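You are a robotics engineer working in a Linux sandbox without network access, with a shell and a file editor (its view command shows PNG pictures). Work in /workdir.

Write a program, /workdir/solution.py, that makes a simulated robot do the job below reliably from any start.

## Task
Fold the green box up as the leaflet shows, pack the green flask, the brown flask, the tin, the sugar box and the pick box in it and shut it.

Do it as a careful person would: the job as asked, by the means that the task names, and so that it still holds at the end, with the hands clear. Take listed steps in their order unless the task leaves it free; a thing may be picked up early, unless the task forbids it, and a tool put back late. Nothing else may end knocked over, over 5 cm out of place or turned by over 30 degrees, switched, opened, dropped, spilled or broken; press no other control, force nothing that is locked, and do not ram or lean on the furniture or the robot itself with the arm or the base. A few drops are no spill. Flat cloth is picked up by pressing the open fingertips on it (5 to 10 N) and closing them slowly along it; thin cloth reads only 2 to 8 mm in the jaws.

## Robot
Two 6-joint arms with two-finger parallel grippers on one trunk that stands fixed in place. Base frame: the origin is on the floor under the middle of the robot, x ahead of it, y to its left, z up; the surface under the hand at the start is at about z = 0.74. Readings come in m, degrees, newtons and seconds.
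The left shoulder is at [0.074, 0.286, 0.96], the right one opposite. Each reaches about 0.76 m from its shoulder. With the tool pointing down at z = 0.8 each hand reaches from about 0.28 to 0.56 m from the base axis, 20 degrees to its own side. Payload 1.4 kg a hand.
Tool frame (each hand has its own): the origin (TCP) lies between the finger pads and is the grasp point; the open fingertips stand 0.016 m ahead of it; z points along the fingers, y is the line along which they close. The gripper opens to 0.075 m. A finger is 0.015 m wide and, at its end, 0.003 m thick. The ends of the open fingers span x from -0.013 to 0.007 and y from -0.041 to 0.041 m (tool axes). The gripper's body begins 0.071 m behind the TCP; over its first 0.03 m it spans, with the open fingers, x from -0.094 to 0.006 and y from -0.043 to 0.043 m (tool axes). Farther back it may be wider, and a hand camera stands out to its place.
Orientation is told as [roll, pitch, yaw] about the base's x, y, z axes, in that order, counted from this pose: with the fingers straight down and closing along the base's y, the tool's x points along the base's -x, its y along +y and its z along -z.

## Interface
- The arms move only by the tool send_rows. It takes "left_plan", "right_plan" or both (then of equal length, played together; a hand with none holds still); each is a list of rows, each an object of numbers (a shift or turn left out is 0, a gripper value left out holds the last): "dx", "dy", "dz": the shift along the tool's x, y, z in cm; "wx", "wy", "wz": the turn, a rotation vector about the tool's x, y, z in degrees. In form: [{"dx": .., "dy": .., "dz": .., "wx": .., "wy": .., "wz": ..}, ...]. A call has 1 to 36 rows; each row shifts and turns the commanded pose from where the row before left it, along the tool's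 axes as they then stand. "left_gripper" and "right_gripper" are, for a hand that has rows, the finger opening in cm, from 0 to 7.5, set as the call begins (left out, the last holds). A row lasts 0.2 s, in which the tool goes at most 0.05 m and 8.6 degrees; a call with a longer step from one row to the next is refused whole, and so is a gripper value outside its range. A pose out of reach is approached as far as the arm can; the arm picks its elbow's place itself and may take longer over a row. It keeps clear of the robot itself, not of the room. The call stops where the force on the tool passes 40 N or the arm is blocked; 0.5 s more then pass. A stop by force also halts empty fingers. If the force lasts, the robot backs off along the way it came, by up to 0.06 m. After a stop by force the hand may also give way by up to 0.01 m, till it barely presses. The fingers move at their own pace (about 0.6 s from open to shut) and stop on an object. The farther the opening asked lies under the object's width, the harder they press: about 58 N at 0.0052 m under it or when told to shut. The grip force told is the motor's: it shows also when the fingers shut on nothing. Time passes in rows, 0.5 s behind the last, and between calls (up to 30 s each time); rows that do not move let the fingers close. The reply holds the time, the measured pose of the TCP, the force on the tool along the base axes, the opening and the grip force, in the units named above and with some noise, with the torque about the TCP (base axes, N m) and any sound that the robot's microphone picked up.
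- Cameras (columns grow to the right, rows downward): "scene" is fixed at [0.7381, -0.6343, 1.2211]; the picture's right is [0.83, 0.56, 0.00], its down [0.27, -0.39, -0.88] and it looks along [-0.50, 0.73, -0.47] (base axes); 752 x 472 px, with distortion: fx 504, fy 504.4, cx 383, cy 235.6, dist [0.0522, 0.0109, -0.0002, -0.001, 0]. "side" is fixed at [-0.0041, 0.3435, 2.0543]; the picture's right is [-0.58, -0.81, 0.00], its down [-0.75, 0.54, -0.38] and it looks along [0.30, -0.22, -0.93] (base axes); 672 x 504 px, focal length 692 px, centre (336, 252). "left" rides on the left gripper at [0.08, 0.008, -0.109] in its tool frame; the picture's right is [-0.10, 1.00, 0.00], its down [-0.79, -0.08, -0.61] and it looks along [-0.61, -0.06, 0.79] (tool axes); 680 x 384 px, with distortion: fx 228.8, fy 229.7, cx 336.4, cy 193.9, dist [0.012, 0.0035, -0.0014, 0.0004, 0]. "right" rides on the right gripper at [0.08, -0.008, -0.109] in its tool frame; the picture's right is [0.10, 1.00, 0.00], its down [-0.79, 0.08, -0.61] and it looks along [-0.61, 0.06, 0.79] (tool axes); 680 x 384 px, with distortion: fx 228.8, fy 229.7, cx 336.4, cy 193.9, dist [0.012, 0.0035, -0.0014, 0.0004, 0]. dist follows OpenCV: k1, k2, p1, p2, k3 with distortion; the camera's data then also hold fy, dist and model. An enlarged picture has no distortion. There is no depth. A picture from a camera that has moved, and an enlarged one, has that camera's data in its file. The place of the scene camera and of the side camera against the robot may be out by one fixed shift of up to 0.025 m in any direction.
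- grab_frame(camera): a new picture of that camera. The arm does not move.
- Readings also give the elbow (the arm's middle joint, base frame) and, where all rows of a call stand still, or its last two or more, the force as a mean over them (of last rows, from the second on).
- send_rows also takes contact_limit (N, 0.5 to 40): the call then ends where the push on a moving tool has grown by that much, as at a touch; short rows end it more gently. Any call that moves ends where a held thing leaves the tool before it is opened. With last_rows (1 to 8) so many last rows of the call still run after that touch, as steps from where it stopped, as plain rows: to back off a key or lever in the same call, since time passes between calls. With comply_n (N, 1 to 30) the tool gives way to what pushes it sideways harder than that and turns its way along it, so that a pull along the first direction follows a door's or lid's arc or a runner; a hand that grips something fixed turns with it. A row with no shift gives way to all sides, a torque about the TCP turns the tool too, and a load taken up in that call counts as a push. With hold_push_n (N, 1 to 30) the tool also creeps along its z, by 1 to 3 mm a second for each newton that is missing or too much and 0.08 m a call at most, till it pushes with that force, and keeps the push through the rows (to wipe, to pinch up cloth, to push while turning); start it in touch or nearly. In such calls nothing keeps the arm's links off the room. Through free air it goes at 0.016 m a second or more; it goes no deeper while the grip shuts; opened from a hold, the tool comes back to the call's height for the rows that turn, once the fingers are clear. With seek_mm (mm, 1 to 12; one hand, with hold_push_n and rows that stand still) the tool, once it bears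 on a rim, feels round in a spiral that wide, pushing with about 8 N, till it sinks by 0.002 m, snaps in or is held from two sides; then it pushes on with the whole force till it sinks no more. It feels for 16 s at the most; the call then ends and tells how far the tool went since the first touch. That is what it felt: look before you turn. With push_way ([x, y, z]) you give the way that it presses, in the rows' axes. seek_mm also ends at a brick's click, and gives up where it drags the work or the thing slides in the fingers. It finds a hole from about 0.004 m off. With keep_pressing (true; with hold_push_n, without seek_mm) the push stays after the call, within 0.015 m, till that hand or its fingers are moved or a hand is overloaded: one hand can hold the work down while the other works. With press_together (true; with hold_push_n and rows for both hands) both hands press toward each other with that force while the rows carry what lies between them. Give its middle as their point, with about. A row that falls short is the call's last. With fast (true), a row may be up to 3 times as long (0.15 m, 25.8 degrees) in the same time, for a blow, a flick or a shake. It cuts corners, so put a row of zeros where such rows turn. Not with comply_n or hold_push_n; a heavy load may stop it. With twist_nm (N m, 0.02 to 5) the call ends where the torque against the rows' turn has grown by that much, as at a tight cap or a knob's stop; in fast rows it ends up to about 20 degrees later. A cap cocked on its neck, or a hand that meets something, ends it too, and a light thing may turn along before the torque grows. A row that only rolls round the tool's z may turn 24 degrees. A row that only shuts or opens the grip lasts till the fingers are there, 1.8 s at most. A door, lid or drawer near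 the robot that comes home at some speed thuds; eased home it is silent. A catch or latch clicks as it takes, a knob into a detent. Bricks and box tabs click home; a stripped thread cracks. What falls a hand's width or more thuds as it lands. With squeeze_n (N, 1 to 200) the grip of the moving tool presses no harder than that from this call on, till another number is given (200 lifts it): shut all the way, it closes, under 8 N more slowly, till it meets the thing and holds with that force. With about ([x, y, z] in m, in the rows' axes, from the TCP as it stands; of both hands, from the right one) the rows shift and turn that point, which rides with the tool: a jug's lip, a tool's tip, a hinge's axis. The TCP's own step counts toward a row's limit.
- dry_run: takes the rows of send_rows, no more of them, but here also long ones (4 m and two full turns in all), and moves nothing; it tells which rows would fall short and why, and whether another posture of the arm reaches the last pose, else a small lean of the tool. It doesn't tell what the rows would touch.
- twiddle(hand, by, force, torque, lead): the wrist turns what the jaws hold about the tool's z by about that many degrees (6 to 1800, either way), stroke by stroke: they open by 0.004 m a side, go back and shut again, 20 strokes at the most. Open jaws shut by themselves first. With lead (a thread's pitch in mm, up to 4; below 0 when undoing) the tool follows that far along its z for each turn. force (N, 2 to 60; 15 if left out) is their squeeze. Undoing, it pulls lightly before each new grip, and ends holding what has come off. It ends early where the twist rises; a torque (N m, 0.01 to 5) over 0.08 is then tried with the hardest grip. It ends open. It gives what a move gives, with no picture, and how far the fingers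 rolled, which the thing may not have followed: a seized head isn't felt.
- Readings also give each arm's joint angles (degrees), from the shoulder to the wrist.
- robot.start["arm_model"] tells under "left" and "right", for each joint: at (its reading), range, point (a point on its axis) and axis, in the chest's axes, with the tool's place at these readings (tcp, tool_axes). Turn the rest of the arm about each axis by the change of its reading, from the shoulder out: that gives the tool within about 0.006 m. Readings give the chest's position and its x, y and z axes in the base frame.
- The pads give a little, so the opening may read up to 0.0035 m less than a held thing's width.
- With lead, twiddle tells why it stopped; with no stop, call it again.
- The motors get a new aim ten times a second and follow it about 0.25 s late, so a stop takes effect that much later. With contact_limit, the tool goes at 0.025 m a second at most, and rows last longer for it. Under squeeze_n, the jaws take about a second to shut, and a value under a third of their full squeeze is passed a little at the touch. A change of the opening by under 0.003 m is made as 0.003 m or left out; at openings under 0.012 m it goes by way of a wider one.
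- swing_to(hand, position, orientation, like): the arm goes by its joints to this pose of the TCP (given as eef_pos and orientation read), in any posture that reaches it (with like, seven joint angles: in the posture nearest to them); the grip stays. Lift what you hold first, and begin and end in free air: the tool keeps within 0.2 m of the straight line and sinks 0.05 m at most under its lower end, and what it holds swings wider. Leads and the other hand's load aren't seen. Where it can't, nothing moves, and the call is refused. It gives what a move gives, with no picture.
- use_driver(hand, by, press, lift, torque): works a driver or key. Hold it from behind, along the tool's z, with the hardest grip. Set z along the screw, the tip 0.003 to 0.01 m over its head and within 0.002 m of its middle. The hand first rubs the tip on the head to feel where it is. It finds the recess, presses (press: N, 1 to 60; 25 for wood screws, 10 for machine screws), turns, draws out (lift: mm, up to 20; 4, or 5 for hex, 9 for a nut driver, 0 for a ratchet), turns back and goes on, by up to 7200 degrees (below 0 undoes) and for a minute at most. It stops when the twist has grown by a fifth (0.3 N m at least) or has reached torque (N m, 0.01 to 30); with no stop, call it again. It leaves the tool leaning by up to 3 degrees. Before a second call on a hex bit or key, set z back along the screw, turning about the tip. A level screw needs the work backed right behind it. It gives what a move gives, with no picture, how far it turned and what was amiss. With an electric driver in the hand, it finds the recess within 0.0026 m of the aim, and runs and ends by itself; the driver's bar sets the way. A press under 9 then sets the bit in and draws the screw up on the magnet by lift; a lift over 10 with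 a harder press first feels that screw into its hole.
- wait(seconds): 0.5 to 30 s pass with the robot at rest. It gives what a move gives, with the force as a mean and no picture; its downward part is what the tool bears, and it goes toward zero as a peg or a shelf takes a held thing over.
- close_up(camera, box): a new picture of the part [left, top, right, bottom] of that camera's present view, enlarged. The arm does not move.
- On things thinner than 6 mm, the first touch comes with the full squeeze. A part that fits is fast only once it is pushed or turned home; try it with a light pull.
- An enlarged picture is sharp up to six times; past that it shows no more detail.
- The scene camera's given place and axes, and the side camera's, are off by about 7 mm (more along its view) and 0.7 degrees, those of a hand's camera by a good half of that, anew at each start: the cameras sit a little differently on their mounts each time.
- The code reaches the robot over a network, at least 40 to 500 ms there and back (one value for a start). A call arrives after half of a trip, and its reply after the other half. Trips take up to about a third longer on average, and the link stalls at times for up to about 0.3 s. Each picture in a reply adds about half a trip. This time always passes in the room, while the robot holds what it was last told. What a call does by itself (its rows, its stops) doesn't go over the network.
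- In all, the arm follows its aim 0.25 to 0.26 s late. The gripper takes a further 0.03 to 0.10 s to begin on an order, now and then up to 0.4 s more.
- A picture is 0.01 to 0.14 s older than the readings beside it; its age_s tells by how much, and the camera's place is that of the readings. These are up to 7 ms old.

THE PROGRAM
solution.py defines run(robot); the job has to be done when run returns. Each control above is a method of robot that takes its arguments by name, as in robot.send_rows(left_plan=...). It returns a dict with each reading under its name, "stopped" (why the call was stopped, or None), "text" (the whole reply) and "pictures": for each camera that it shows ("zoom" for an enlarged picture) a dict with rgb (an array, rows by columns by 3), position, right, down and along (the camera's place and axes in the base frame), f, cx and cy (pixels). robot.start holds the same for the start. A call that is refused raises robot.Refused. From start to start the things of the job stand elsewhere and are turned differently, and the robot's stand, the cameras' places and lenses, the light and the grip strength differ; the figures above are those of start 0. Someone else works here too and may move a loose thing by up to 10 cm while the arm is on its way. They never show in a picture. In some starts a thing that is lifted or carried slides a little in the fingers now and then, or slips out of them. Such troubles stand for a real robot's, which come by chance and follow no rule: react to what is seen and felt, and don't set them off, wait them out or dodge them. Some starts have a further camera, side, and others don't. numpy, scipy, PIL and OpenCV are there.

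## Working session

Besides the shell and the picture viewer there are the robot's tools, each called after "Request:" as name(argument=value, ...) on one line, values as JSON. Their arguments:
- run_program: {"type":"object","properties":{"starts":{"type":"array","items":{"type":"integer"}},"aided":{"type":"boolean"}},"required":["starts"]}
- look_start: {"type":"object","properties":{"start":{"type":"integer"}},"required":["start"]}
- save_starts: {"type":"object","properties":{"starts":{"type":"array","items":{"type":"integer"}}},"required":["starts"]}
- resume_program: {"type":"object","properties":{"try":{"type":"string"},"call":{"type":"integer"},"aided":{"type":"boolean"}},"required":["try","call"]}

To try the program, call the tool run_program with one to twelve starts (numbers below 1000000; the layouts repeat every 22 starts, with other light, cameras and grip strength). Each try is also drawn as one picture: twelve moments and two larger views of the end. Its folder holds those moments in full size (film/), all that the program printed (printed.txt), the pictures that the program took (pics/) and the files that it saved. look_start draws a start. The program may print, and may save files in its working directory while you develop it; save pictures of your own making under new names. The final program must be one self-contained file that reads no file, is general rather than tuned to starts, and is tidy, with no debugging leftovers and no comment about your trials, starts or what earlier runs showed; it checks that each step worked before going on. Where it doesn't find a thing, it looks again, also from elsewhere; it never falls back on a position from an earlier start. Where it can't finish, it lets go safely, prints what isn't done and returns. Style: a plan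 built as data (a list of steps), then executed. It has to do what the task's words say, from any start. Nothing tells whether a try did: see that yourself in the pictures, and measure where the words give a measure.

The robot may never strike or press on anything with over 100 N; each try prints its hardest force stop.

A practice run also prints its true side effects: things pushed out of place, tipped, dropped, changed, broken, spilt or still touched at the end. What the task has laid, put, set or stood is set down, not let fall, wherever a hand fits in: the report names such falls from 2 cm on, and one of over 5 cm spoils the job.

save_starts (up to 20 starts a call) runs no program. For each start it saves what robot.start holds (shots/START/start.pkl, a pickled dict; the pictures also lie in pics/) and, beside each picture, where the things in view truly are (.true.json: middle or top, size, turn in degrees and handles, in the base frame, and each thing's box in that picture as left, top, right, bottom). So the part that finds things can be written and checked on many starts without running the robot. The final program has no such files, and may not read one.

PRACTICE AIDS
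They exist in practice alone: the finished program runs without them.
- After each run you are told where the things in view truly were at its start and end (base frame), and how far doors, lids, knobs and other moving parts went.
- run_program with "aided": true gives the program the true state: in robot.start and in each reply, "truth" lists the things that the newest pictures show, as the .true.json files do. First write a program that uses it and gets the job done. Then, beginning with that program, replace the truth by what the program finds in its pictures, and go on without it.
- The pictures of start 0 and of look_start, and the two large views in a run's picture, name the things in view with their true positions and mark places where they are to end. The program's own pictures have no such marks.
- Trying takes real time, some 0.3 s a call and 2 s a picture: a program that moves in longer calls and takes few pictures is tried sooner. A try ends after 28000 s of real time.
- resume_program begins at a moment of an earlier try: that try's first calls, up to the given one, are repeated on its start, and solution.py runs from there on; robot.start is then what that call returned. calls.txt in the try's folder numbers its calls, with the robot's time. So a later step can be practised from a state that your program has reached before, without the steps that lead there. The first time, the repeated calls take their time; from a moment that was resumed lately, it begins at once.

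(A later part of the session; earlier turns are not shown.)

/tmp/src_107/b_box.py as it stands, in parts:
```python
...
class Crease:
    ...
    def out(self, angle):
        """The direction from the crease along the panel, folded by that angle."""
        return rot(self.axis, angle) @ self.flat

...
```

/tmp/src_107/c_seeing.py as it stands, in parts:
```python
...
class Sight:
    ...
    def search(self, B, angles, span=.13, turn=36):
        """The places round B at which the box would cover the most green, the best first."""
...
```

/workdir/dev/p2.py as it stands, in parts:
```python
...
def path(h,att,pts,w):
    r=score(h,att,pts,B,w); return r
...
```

```bash
cd /workdir && sed -n '/STEP 13 /,/STEP 15/p' runs/109_start1021/trace.txt | cut -c1-120; sed -n '/STEP 24 /,$p' runs/109_start1021/trace.txt | cut -c1-140 | head -50
```

```text
289 run STEP 13 fold the far wing in
290 park R -103 -648 210 e -2 -1 2 F 0 0 -1 w0/42 box 1 -3 0   
291 approach L -2 79 70 e -2 0 -1 F -0 -0 1 w35/0 box 1 -3 0   
292 approach LOOK n157 s0.97 c0.98 k1 B 428 348 -0 box 0 -2 1  
293 approach L -1 79 70 e -1 1 -1 F -0 -0 2 w35/0 box 0 -2 1   
294 grip_front L -1 79 24 e -1 0 -2 F -0 -0 1 w35/0 box 0 -2 1   
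295 grip_front L 0 78 23 e 0 -0 -3 F -1 -0 2 w9/26 box 0 -1 1   
296 carry_front L -30 79 24 e 3 -2 -2 F -1 0 0 w9/27 box -31 -2 1   
297 release_front L 3 79 88 e 3 1 2 F -1 -0 0 w35/0 box 2 -4 1   
298 survey L -70 -30 211 e -0 -0 1 F -0 -0 -0 w0/45 box 2 -4 1   
299 survey LOOK n322 s0.96 c0.95 k1 B 399 347 0 box -2 -1 1  
300 brace R -73 -310 38 e -3 0 24 F 2 1 -3 w0/42 box -2 -1 1   
301 brace R -75 -314 9 e -5 -4 -4 F 1 0 -2 w0/41 box -2 -1 1   
302 brace R -77 -314 -1 e -7 -4 -2 F 2 0 -22 w0/42 box -2 -1 1   
303 approach L 129 -214 20 e 1 1 -1 F -0 0 1 w54/0 box -2 -1 1   
304 approach LOOK n126 s0.83 c0.99 k1 B 396 346 -0 box 1 -0 1  
305 approach L 126 -213 16 e -2 2 -5 F -0 0 2 w54/0 box 1 -0 1   
306 settle L 127 -214 24 e -1 1 2 F 0 0 1 w54/0 box 1 -0 1   
307 pinch L 154 -213 2 e 8 2 3 F -4 -0 -5 w54/2 box 1 -0 1   
308 pinch L 112 -211 1 e 3 4 1 F -7 -1 -21 w54/0 box 1 -0 1   
309 pinch L 109 -210 1 e 0 5 1 F -7 -1 -22 w46/12 box 1 -0 1   
310 pinch L 91 -210 2 e -2 5 1 F -7 -1 -21 w46/10 box 1 -0 1 FW=8  
311 pinch L 100 -213 3 e 8 2 2 F -3 -1 -6 w36/5 box 1 -0 1 FW=48  
312 pinch L 129 -215 42 e 9 -0 1 F -2 0 3 w74/0 box 1 -0 1 FW=23  
313 survey L 124 -215 87 e 4 -0 5 F -0 -0 -1 w74/0 box 1 -0 1   
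314 survey L -1 -99 202 e -1 1 2 F -0 -0 -1 w0/45 box 1 -0 1   
315 survey LOOK n162 s0.92 c0.96 k2 FW:23~3.2/23 B 396 349 1 box 1 -3 -0  
316 approach L 113 -212 18 e -2 3 -1 F -0 -0 -0 w74/0 box 1 -3 -0   
317 approach LOOK n120 s0.80 c0.98 k1 B 396 348 0 box 1 -2 0  
318 approach L 116 -213 18 e 0 2 -2 F -0 -0 -0 w74/0 box 1 -2 0   
319 settle L 115 -215 19 e -1 -0 -1 F 0 -0 0 w74/0 box 1 -2 0   
320 sweep L 98 -211 33 e 0 4 0 F -4 -1 -2 w75/2 box -4 0 1 FW=91  
321 sweep L 95 -211 33 e 10 4 4 F -5 -1 -2 w75/2 box -4 0 1 FW=96  
322 sweep L 95 -212 27 e 20 3 7 F -4 -1 -5 w75/2 box -4 0 1   
323 sweep L 94 -212 25 e 19 3 6 F -5 -0 -4 w75/2 box -4 0 1 FW=99  
324 sweep L 93 -212 25 e 17 3 5 F -6 -0 -5 w75/3 box -4 0 1 FW=102  
325 sweep L 88 -212 23 e 13 3 4 F -5 -0 -4 w75/2 box -4 0 1 FW=115  
326 sweep L 84 -212 21 e 8 3 2 F -5 -0 -2 w75/3 box -4 0 1 FW=128  
327 sweep L 83 -212 21 e 8 3 1 F -5 -0 -2 w75/2 box -5 0 1 FW=130  
328 sweep L 86 -213 78 e 5 2 6 F -1 -0 2 w74/0 box -6 -0 1 FW=77  
329 survey L -1 -99 202 e -1 1 2 F -0 -0 -1 w0/45 box -6 -0 1   
330 survey LOOK n160 s0.92 c0.95 k2 FW:78~1.1/77 B 389 350 2 box 0 -2 -0  
331 approach L 83 -212 45 e -1 3 -1 F -0 -0 -1 w75/0 box 0 -2 -0   
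332 approach LOOK n116 s0.79 c0.98 k1 B 389 350 1 box 1 -3 0  
333 approach L 87 -212 45 e 3 3 -1 F -1 -1 -2 w75/0 box 1 -3 0   
334 settle L 84 -215 46 e -0 0 0 F 0 0 0 w75/0 box 1 -3 0   
335 sweep L 94 -213 30 e -3 2 -3 F -3 0 1 w75/0 box 1 -3 0 FW=107  
336 sweep L 90 -213 28 e 5 2 0 F -3 0 -1 w75/0 box 1 -3 0 FW=116  
337 sweep L 86 -213 25 e 11 2 7 F -2 -1 -4 w75/0 box 1 -3 0 FW=127  
338 sweep L 85 -213 24 e 10 2 6 F -3 -0 -4 w75/0 box 1 -3 0 FW=130  
339 sweep L 84 -213 24 e 9 2 6 F -4 -0 -4 w75/0 box 1 -3 0   
340 sweep L 83 -213 23 e 8 2 5 F -4 -0 -4 w75/0 box 1 -3 0 FW=133  
341 sweep L 81 -213 22 e 7 2 3 F -4 -0 -4 w75/0 box 1 -3 0 FW=137  
342 sweep L 80 -213 21 e 6 2 3 F -4 -0 -4 w75/0 box 1 -3 0 FW=139  
343 sweep L 87 -213 79 e 7 2 6 F -1 -1 -1 w75/0 box 1 -3 0 FW=83  
344 survey L 0 -98 201 e 0 2 1 F 0 -0 -0 w0/42 box 1 -3 0   
345 survey LOOK n162 s0.93 c0.95 k2 FW:83~1.1/83 B 389 350 2 box 1 -3 -1  
345 mark CK 14
345 run STEP 14 fold the near wing in
346 park R -68 -621 193 e 15 27 -15 F -0 0 -2 w0/42 box 1 -3 -1   
347 park R -82 -647 212 e 1 1 3 F 0 0 -3 w0/41 box 1 -3 -1   
348 approach L -1 80 71 e -1 2 0 F 0 -0 -1 w35/0 box 1 -3 -1   
349 approach LOOK n150 s0.94 c0.98 k1 B 390 349 2 box 0 -2 -0  
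350 approach L 1 81 71 e 1 2 -0 F -0 -0 0 w35/0 box 0 -2 -0   
351 settle L 0 80 71 e 0 2 0 F -0 -0 0 w35/0 box 0 -2 -0   
352 grip_front L -2 79 26 e -2 0 0 F 0 -0 0 w35/0 box 0 -2 -0   
353 grip_front L -0 79 25 e -0 1 -1 F -0 -0 1 w9/39 box 0 0 -0   
354 carry_front L 41 81 25 e -1 4 -1 F 0 -0 -2 w9/38 box 40 2 -1   
355 release_front L 2 82 89 e 2 4 3 F 0 -0 -1 w35/0 box 0 2 1   
356 survey L -70 -28 212 e 0 2 2 F -0 -0 -0 w0/45 box 0 2 1   
357 survey LOOK n321 s0.95 c0.95 k1 B 431 354 -0 box -1 -1 1  
358 brace R 64 -308 9 e -6 2 -4 F 0 -1 3 w0/42 box -1 -1 1   
359 brace R 62 -310 -4 e -8 -0 -6 F -0 -1 -19 w0/41 box -1 -1 1   
360 approach L -130 -231 19 e -2 4 -2 F -0 -0 -0 w54/0 box -1 -1 1   
361 approach LOOK n99 s0.96 c0.97 k1 B 430 354 -0 box -1 -2 1  
362 approach L -128 -233 19 e 1 2 -2 F -0 -0 0 w54/0 box -1 -2 1   
363 settle L -130 -233 19 e -1 2 -2 F -0 0 2 w54/0 box -1 -2 1   
364 settle L -130 -235 21 e -1 -0 -0 F 0 0 1 w54/0 box -1 -2 1   
365 pinch L -151 -229 3 e -5 -1 4 F 4 -1 -9 w54/2 box -1 -2 1   
366 pinch L -113 -236 5 e -5 -12 5 F 7 1 -21 w54/3 box -1 -2 1   
367 pinch L -112 -236 5 e -3 -12 5 F 7 1 -21 w46/12 box -1 -2 1   
368 pinch L -96 -240 5 e -3 -12 4 F 6 1 -19 w45/10 box -1 -2 1 NW=8  
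369 pinch L -98 -239 5 e -5 -11 4 F 3 2 -7 w39/5 box 0 -2 -0 NW=48  
370 pinch L -123 -218 43 e -4 3 1 F 0 -1 -4 w74/0 box 0 -2 -0 NW=22  
371 survey L -116 -219 83 e 3 2 1 F -1 -1 -1 w74/0 box 0 -2 -0   
372 survey L 0 -99 201 e 0 1 1 F -0 -0 -0 w0/44 box 0 -2 -0   
373 survey LOOK n153 s0.92 c0.95 k2 NW:25~3.6/22 B 429 354 0 box 1 -2 -1  
374 approach L -116 -235 20 e 0 2 -1 F -0 -1 -1 w75/0 box 1 -2 -1   
375 approach LOOK n94 s0.96 c0.97 k1 B 430 354 -0 box 1 -2 -0  
376 approach L -112 -238 19 e 4 -0 -2 F -1 0 -0 w75/0 box 1 -2 -0   
377 settle L -116 -236 20 e 0 2 -1 F -0 -0 -1 w75/0 box 1 -2 -0   
378 sweep L -93 -220 34 e 4 8 1 F 4 -2 -2 w75/0 box 11 1 -1 NW=99  
379 sweep L -87 -220 30 e -2 8 2 F 3 -2 -3 w75/0 box 11 1 -1 NW=113  
380 sweep L -72 -220 18 e 3 8 -2 F 2 -2 -4 w75/0 box 11 1 -1 NW=152  
381 sweep L -72 -220 17 e 3 8 -3 F 2 -1 -4 w75/0 box 11 1 -1   
382 sweep L -71 -220 17 e 4 8 -3 F 2 -2 -5 w75/0 box 11 1 -1 NW=155  
383 sweep L -73 -233 76 e 9 5 3 F -1 -2 -3 w75/0 box 11 1 -1 NW=92  
384 survey L 1 -98 201 e 1 2 1 F -0 -0 -1 w0/39 box 11 1 -1   
385 survey LOOK n149 s0.90 c0.94 k2 NW:93~1.1/92 B 439 357 -2 box 1 -2 0  
385 mark CK 15
385 run STEP 15 fold the flap in
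631 run STEP 24 shut the lid
632 approach L 3 108 64 e 3 5 -1 F -1 -2 -3 w0/46 box 1 -5 -1   
633 approach LOOK n137 s0.88 c0.96 k1 B 415 277 2 box -1 2 -0  
634 approach L 3 109 63 e 3 6 -2 F -1 -2 -3 w0/45 box -1 2 -0   
635 settle L 1 104 67 e 1 1 2 F 0 -0 0 w0/45 box -1 2 -0   
636 tuck_flap L 2 91 24 e 2 4 -1 F -1 -1 -2 w0/45 box -1 2 -0   
637 tuck_flap held -65 R -34 -233 118 e -4 1 -3 F 0 -1 2 w0/40 box -1 2 -0   
638 tuck_flap held 45 R -28 -9 130 e 2 6 17 F -1 -1 -0 w0/41 box -1 6 -1 lid=39 back=91  
639 together held 52 L 2 116 102 e 2 2 2 F -0 -1 -2 w0/45 box 3 21 -3   
640 tuck_flap L 4 65 97 e 4 -0 0 F -1 -3 -2 w0/45 box 3 21 -3 flap=83  
641 together held 52 L 4 63 92 e 4 -1 -1 F -1 -2 -1 w0/45 box 3 21 -3 flap=90  
642 together held 57 L 5 59 58 e 5 -5 3 F -1 -2 -2 w0/45 box 7 33 -5 flap=111  
643 tuck_flap held 58 R -23 20 120 e 7 14 44 F 1 3 -10 w0/41 box 8 35 -6 flap=116  
644 tuck_flap held 59 R -24 19 119 e 6 14 43 F 1 3 -12 w0/40 box 8 35 -6   
645 tuck_flap held 59 R -24 19 118 e 6 14 41 F 2 4 -14 w0/40 box 8 36 -6 flap=118  
646 tuck_flap held 60 R -25 19 117 e 5 14 40 F 2 6 -16 w0/40 box 8 36 -6   
647 tuck_flap held 60 R -25 19 115 e 5 14 38 F 3 7 -20 w0/41 box 8 36 -6   
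648 tuck_flap held 63 R -26 18 108 e 4 13 32 F 2 5 -22 w0/40 box 8 36 -6   
649 together held 59 L 2 111 122 e 2 1 2 F -0 -1 -1 w0/46 box 8 38 -6 NBE=98 flap=76  
650 shut_lid held 67 R -20 26 103 e 10 17 45 F 0 1 -9 w0/40 box 13 54 -9   
651 shut_lid held 76 R -27 15 81 e 3 7 24 F 1 2 -7 w0/40 box 16 62 -8 flap=78  
652 shut_lid held 76 R -26 16 81 e 4 7 24 F 1 2 -7 w0/40 box 16 63 -8   
653 shut_lid held 56 R -33 9 118 e -3 1 0 F -1 -3 2 w0/40 box 14 79 -14 NBE=95 lid=26 back=75 flap=76  
654 park held -70 R -106 -573 210 e -1 -0 1 F 0 0 -1 w0/41 box 15 79 -13 back=46  
655 shut_lid held -70 R -107 -574 209 e -1 -0 1 F 0 0 -1 w0/40 box 15 79 -13   
656 survey L -66 -29 211 e 4 1 1 F -1 -0 -1 w0/45 box 15 79 -13 lid=20 FW=78  
657 survey LOOK n120 s0.67 c0.87 k12 back:96~0.9/46 lid:12~1.0/20 B 442 205 -12 box -47 144 1  
658 back_off L -99 20 210 e 3 2 0 F -1 -0 -1 w20/0 box -47 144 1   
659 park L -196 231 199 e -1 2 0 F 0 -0 -0 w20/0 box -47 144 1   
660 anchor L -196 230 195 e -1 2 -4 F 1 -0 2 w20/0 box -47 144 1   
661 back_off held -68 R -3 -518 209 e -2 -1 0 F 0 0 -0 w20/0 box -47 144 1   
662 anchor held -68 R -3 -519 209 e -2 -2 0 F 0 1 -0 w20/0 box -47 144 1   
663 survey L -195 231 221 e -0 3 -6 F 1 -0 3 w20/0 box -47 144 1   
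664 survey L -72 -31 210 e -2 -1 -0 F 0 0 1 w0/46 box -47 144 1   
665 survey BADLOOK n76 s0.45 c0.65 k12 back:96~0.8/46 lid:104~15.0/20 B 442 205 -12 box -47 144 1  
666 survey L 1 29 208 e 1 -1 -2 F -0 0 -0 w0/45 box -47 144 1   
667 survey BADLOOK n59 s0.29 c0.84 k12 back:95~4.8/46 lid:12~6.3/20 B 442 205 -12 box -47 144 1  
668 back_off L 1 30 208 e 1 -0 -2 F -0 -0 1 w20/0 box -47 144 1   
669 park L -197 228 201 e -2 -1 2 F 0 -0 -1 w20/0 box -47 144 1   
670 anchor L -195 229 200 e 0 1 2 F -0 -0 -1 w20/0 box -47 144 1   
671 back_off held -68 R -4 -520 209 e -3 -3 -0 F 0 1 0 w40/0 box -47 144 1   
672 anchor held -68 R -4 -521 209 e -4 -3 -0 F 0 1 0 w40/0 box -47 144 1   
673 survey L -193 231 231 e 2 3 4 F -0 -0 -2 w20/0 box -47 144 1   
674 survey L -70 -32 212 e 0 -2 2 F -0 0 -1 w0/45 box -47 144 1   
675 survey BADLOOK n50 s0.32 c0.63 k12 back:89~2.9/46 lid:13~3.1/20 B 442 205 -12 box -47 144 1  
676 survey L 1 28 209 e 1 -2 -1 F -0 0 -0 w0/45 box -47 144 1   
677 survey BADLOOK n61 s0.29 c0.84 k12 back:94~4.7/46 lid:12~6.2/20 B 442 205 -12 box -47 144 1  
678 back_off L 1 29 208 e 1 -1 -2 F -0 0 0 w20/0 box -47 144 1   
679 park L -194 229 201 e 1 0 2 F -0 -0 -2 w20/0 box -47 144 1   
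680 anchor L -194 229 200 e 1 1 1 F -0 -0 -1 w20/0 box -47 144 1   
```

```bash
cd /workdir && cat > /tmp/wings.py <<'E'
import glob,re
for f in sorted(glob.glob('runs/08[02]_*/trace.txt')+glob.glob('runs/100_*/trace.txt')+glob.glob('runs/109_*/trace.txt')):
    t=open(f).read(); out=[]
    for k in ('FW','NW'):
        seq=[int(x) for x in re.findall(k+r'=(\d+)',t)]
        if not seq: continue
        peaks=[seq[i] for i in range(1,len(seq)-1) if seq[i]>120 and seq[i+1]<105]
        rests=[seq[i+1] for i in range(1,len(seq)-1) if seq[i]>120 and seq[i+1]<105]
        meas=re.findall(k+r':(\d+)~',t)
        out.append('%s>%s(m%s)..%d'%('/'.join(map(str,peaks)),'/'.join(map(str,rests)),meas[-1] if meas else '',seq[-1]))
    print(f[5:8],re.search(r'start(\d+)',f).group(1),*out,end=' | ')
E
python /tmp/wings.py
```

```text
080 1 138/129/143>81/81/85(m84)..80 148>88(m88)..88 | 080 2 147>88(m87)..88 148>88(m88)..88 | 080 3 145>86(m86)..86 149>89(m89)..89 | 080 6 157>94(m93)..94 150>90(m90)..90 | 080 8 148>89(m89)..89 153>92(m93)..92 | 080 9 | 082 11 >(m)..0 | 082 12 167/160>80/101(m100)..101 153>91(m92)..91 | 082 13 145>86(m86)..88 153>91(m92)..91 | 082 14 150>90(m90)..90 148>89(m89)..89 | 082 15 >(m)..0 | 082 16 126/138/142>74/82/84(m84)..88 142>85(m85)..88 | 082 17 151>90(m89)..90 158>95(m95)..95 | 082 18 >(m)..1 | 082 19 >(m)..1 | 082 20 154>92(m92)..92 148>89(m89)..89 | 082 21 >(m)..0 | 082 9 127/154>75/92(m91)..92 130/159>75/95(m95)..95 | 100 22 157>94(m94)..94 153>91(m91)..91 | 100 23 163/158>77/97(m97)..97 147>88(m90)..88 | 100 24 159>95(m95)..95 161>95(m96)..95 | 100 26 148>88(m88)..88 148>89(m89)..89 | 100 28 148>89(m88)..89 147>88(m88)..88 | 100 30 142>85(m85)..88 151>90(m90)..90 | 100 33 122/145>71/86(m86)..88 145>86(m87)..88 | 100 35 147>87(m87)..87 147>87(m88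)..87 | 100 37 155/157>74/92(m92)..92 155>92(m93)..92 | 100 40 146>87(m87)..87 152>91(m92)..91 | 100 41 145>87(m86)..87 146>87(m87)..87 | 100 43 140>84(m84)..88 149>88(m89)..88 | 109 1000 143>86(m85)..88 156>94(m94)..94 | 109 1014 144>87(m87)..87 151>90(m90)..90 | 109 1016 | 109 1017 144>87(m86)..87 142>85(m85)..88 | 109 1019 135/154>80/92(m91)..92 153>92(m92)..92 | 109 1021 130/139>77/83(m83)..78 155>92(m93)..92 | 
```

```bash
cd /workdir && for f in runs/10[3-9]_*/trace.txt; do if grep -q 'STEP 24' $f; then echo "$f $(sed -n '/STEP 24/,$p' $f | grep -o 'held [-0-9]*' | sed 's/held //' | head -16 | tr '\n' ' ') | $(sed -n '/STEP 24/,$p' $f | grep 'survey.*LOOK' | head -1 | cut -d' ' -f3-14)"; fi; done | sed 's#runs/##; s#/trace.txt##'; for s in 1000 1014; do cat runs/107_start$s/printed.txt 2>/dev/null; cat runs/108_start$s/printed.txt 2>/dev/null; done; cat runs/108_start1017/printed.txt
```

```text
103_start41 -63 47 61 61 72 73 74 75 86 90 92 92 55 -71 -71 -71  | LOOK n259 s0.93 c0.89 k4 back:86~0.9/88 lid:94~1.1/93 B 400 270 0 box
104_start24 -63 44 58 58 70 72 83 90 92 92 53 -70 -70 -70 -70  | LOOK n262 s0.94 c0.87 k4 back:86~0.8/88 lid:93~1.0/93 B 413 268 1 box
105_start40 -67 46 61 61 71 75 81 90 92 92 57 -71 -71 -71 -71  | LOOK n258 s0.96 c0.80 k4 back:86~0.9/88 lid:92~1.1/92 B 415 279 1 box
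106_start26 -62 46 58 60 77 82 90 91 91 55 -71 -71 -71 -70  | LOOK n269 s0.93 c0.82 k4 back:87~0.8/88 lid:92~1.1/92 B 396 271 0 box
109_start1000 -64 46 60 60 69 70 71 73 86 84 93 93 54 -70 -70 -71  | LOOK n247 s0.93 c0.89 k4 back:86~0.8/88 lid:94~1.1/94 B 393 280 0 box
109_start1014 -63 48 62 63 77 80 89 91 91 56 -70 -70 -70 -70  | LOOK n250 s0.94 c0.86 k4 back:86~0.9/88 lid:93~1.1/92 B 405 274 1 box
109_start1017 -65 45 58 58 69 70 72 72 74 90 87 94 94 55 -70 -70  | LOOK n265 s0.92 c0.85 k4 back:87~0.8/88 lid:93~1.1/95 B 392 277 1 box
109_start1019 -62 45 58 58 70 74 74 87 85 92 92 54 -70 -70 -71 -71  | LOOK n181 s0.88 c0.91 k4 back:83~1.4/88 lid:100~1.6/92 B 433 279 -0 box
109_start1021 -65 45 52 52 57 58 59 59 60 60 63 59 67 76 76 56  | LOOK n120 s0.67 c0.87 k12 back:96~0.9/46 lid:12~1.0/20 B 442 205 -12 box
Trying to shut the lid: the lid is not down
Trying to roll the front wall in and lock it: stopped in row 2 (left hand): the force on the tool passed its limit at 40 N (the readings are from after the stop); the commanded pose is now the measured one
Trying to shut the lid: the lid is not down
Trying to fold the far wing in: right hand out of reach, approached as far as the arm can: row 5 (row 5: the arm would meet the robot's body; short by 0.02 m and 4.0 degrees)
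Trying to shut the lid: the lid is not down
```

```bash
cd /workdir && python - <<'E'
import cv2, numpy as np, glob, os
rows=[]
for d in ('107_start1000','108_start1014','108_start1017','108_start1021'):
    fs=sorted(glob.glob('runs/%s/pics/*_left.png'%d),key=lambda f:int(os.path.basename(f).split('_')[0]))[-4:]
    print(d,[os.path.basename(f) for f in fs])
    rows.append(np.hstack([cv2.imread(f)[0:300,150:530] for f in fs]))
cv2.imwrite('pics/v.png',np.vstack(rows))
E
```

```text
107_start1000 ['644_left.png', '668_left.png', '675_left.png', '685_left.png']
108_start1014 ['630_left.png', '649_left.png', '657_left.png', '667_left.png']
108_start1017 ['625_left.png', '646_left.png', '653_left.png', '664_left.png']
108_start1021 ['708_left.png', '709_left.png', '712_left.png', '737_left.png']
```

View /workdir/pics/v.png

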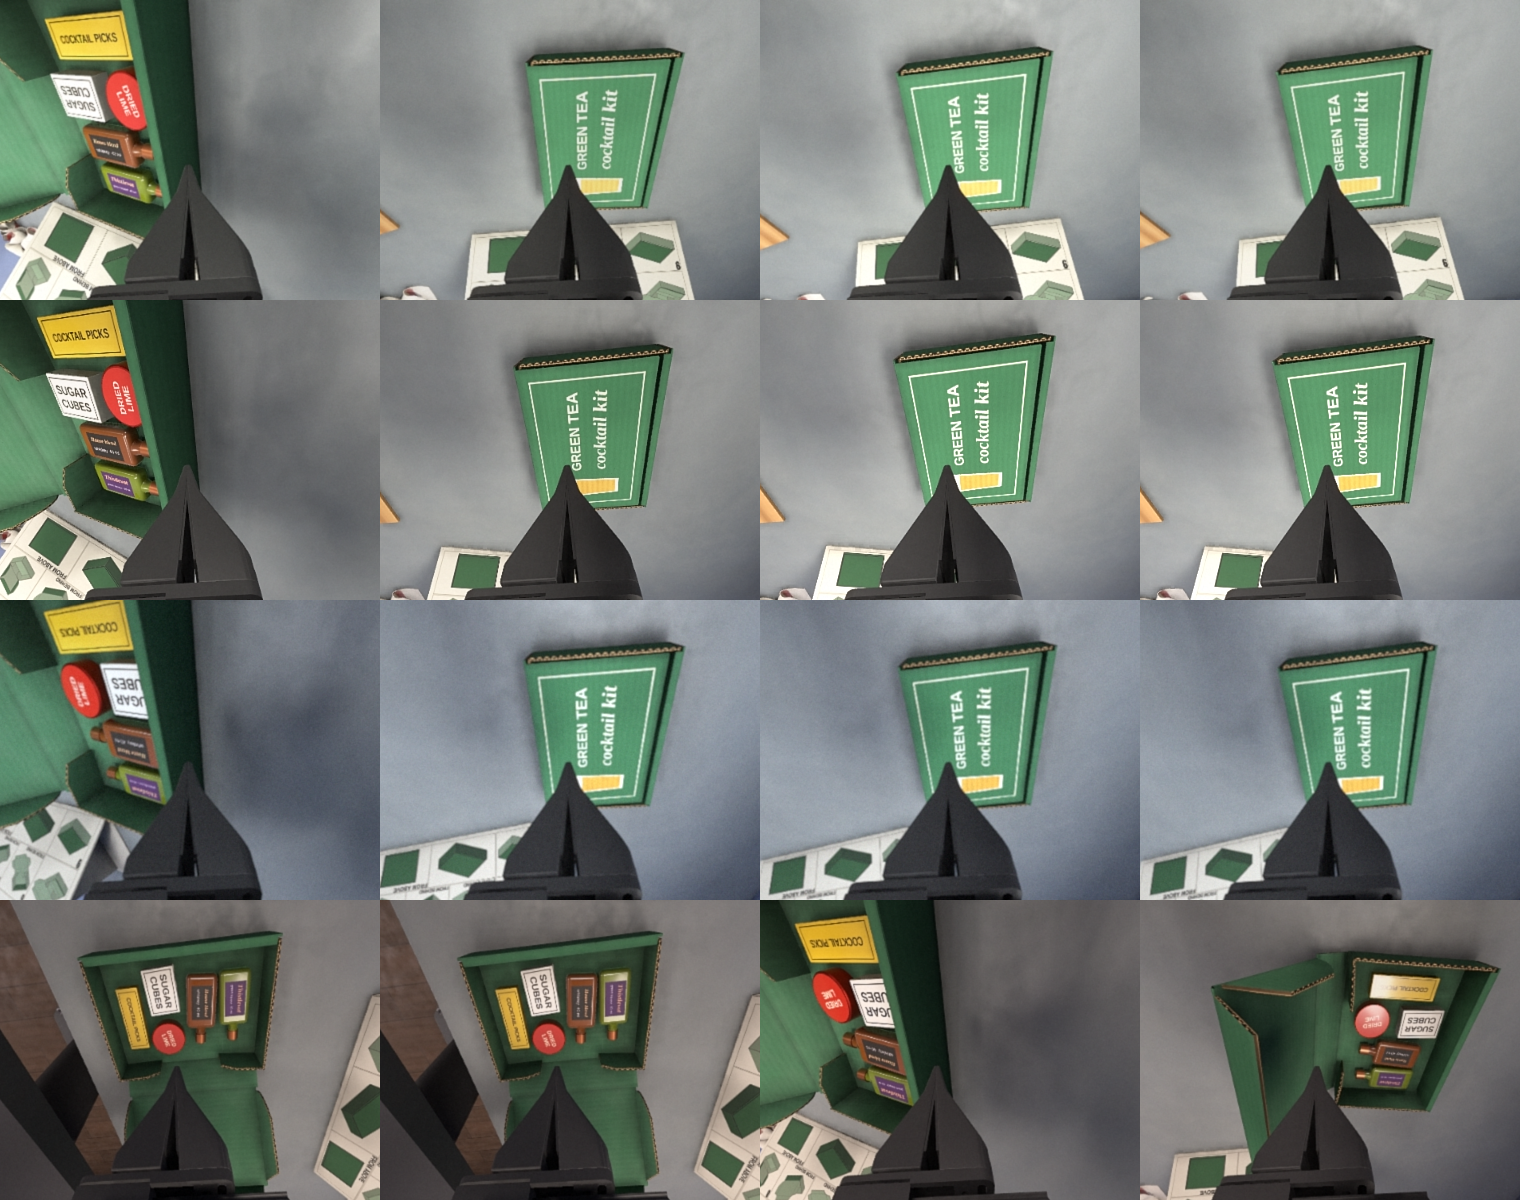

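```bash
cd /workdir && cat runs/100_*/printed.txt runs/107_*/printed.txt runs/108_*/printed.txt runs/109_*/printed.txt | grep -E '^(Trying|Backing|Laying)' | sed 's/ (the readings.*//; s/row [0-9]*/row N/g; s/short by.*//; s/; the commanded.*//' | cut -c1-170 | sort | uniq -c | sort -rn | head -40; grep -h -B1 'passed its limit' runs/100_*/trace.txt runs/109_*/trace.txt runs/082_*/trace.txt | cut -c1-110 | head -40
```

```text
     12 Trying to shut the lid: the lid is not down
     10 Trying to crease the top of the front wall: the left hand does not reach so far
      6 Trying to roll the front wall in and lock it: stopped in row N (left hand): the force on the tool passed its limit at 40 N
      6 Trying to fold the near side up: the near panel slips from the fingers
      5 Trying to pack the sugar box: stopped in row N (right hand): the held thing left the tool
      4 Trying to shut the lid: the box is not to be seen
      3 Trying to pack the tin: right hand out of reach, approached as far as the arm can: row N (row N: the arm would meet the robot's body; 
      2 Trying to roll the front wall in and lock it: the inner wall does not go down
      2 Trying to pack the sugar box: left hand out of reach, approached as far as the arm can: row N (row N: the arm would meet the robot's body; 
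      2 Trying to pack the green flask: stopped in row N (left hand): the held thing left the tool
      2 Trying to fold the near side up: stopped in row N (left hand): the force on the tool passed its limit at 40 N
      2 Trying to fold the far wing in: right hand out of reach, approached as far as the arm can: row N (row N: the arm would meet the robot's body; 
      1 Trying to see that all the goods lie in the box: the sugar box had to be packed anew
      1 Trying to pack the tin: stopped in row N (right hand): the held thing left the tool
      1 Trying to pack the tin: stopped in row N (left hand): the force on the tool passed its limit at 40 N
      1 Trying to pack the sugar box: stopped in row N (left hand): the held thing left the tool
      1 Trying to pack the pick box: the pick box is not between the fingers
      1 Trying to pack the green flask: the fingers do not get round the green flask
      1 Trying to pack the brown flask: the brown flask is not between the fingers
      1 Trying to pack the brown flask: stopped in row N (right hand): the held thing left the tool
      1 Trying to fold the near wing in: the near wing panel slips from the fingers
      1 Trying to find the blank and calibrate the arms: stopped in row N (left hand): the force on the tool passed its limit at 40 N
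      1 Trying to crease the top of the front wall: the fingers do not get hold of the strip
      1 Backing off: stopped in row N (left hand): the force on the tool passed its limit at 78 N
14 drag L -2 0 -3 e -2 0 -4 F 0 -0 -18 w74/0    
15 drag L -75 0 1 e -19 -3 -30 F - w75/0    stopped in row 10 (left hand): the force on the tool passed its li
--
266 roll_front L -24 48 47 e -9 3 45 F 1 -1 -25 w38/0 box 2 -2 0 near=88 NFE=89 front=84 top=85 inner=19 FFE=8
267 back_off L -25 62 2 e -10 -2 -50 F - w58/0 box 2 -2 0 near=90 front=88 top=95 inner=25  stopped in row 3 (
--
221 drag L 0 -2 -1 e 0 -2 -3 F -0 0 -19 w75/0 box -1 0 -0   
222 drag L -19 23 3 e 15 -25 -28 F - w75/0 box -15 18 3 back=21  stopped in row 6 (left hand): the force on th
--
78 drag L -0 1 2 e -0 1 1 F 1 -0 -20 w75/0 box -2 -5 -0   
79 drag L 35 -0 5 e -70 9 -27 F - w75/0 box 27 -6 -1   stopped in row 8 (left hand): the force on the tool pas
--
87 approach L 1 -0 21 e 1 -0 -0 F -0 0 -2 w75/0 box -0 -4 -0   
88 drag L -0 -1 3 e -0 -1 2 F - w75/0 box -0 -4 -0   stopped in row 6 (left hand): the force on the tool passe
--
130 approach L -131 -20 16 e -1 -0 -1 F 0 0 1 w75/0 box -0 -0 -1   
131 sweep L -165 -19 4 e -64 1 -37 F - w75/0 box -0 -0 -1   stopped in row 4 (left hand): the force on the too
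--
324 pinch L -96 -236 -1 e -3 -8 -2 F 7 2 -16 w43/10 box 2 -2 -1 NW=42  
325 pinch L -117 -230 29 e 2 -9 -12 F - w74/0 box 12 -6 -1 NW=19  stopped in row 2 (left hand): the force on t
--
235 roll_front L -18 78 42 e -3 -5 -4 F 1 -5 -1 w38/1 box -0 -3 -1 NFE=100  
236 roll_front L -16 44 4 e -1 -1 2 F - w39/1 box -0 -3 -1 near=90 NFE=92 top=98 inner=47  stopped in row 13 (
--
260 lock_front L -13 79 5 e 2 -4 1 F 0 1 -9 w11/29 box 0 -3 -1 top=75 inner=105  
261 lock_front L -13 87 7 e 2 9 -68 F - w30/0 box 0 -3 -1 top=82 inner=97 click, click stopped in row 2 (left 
```

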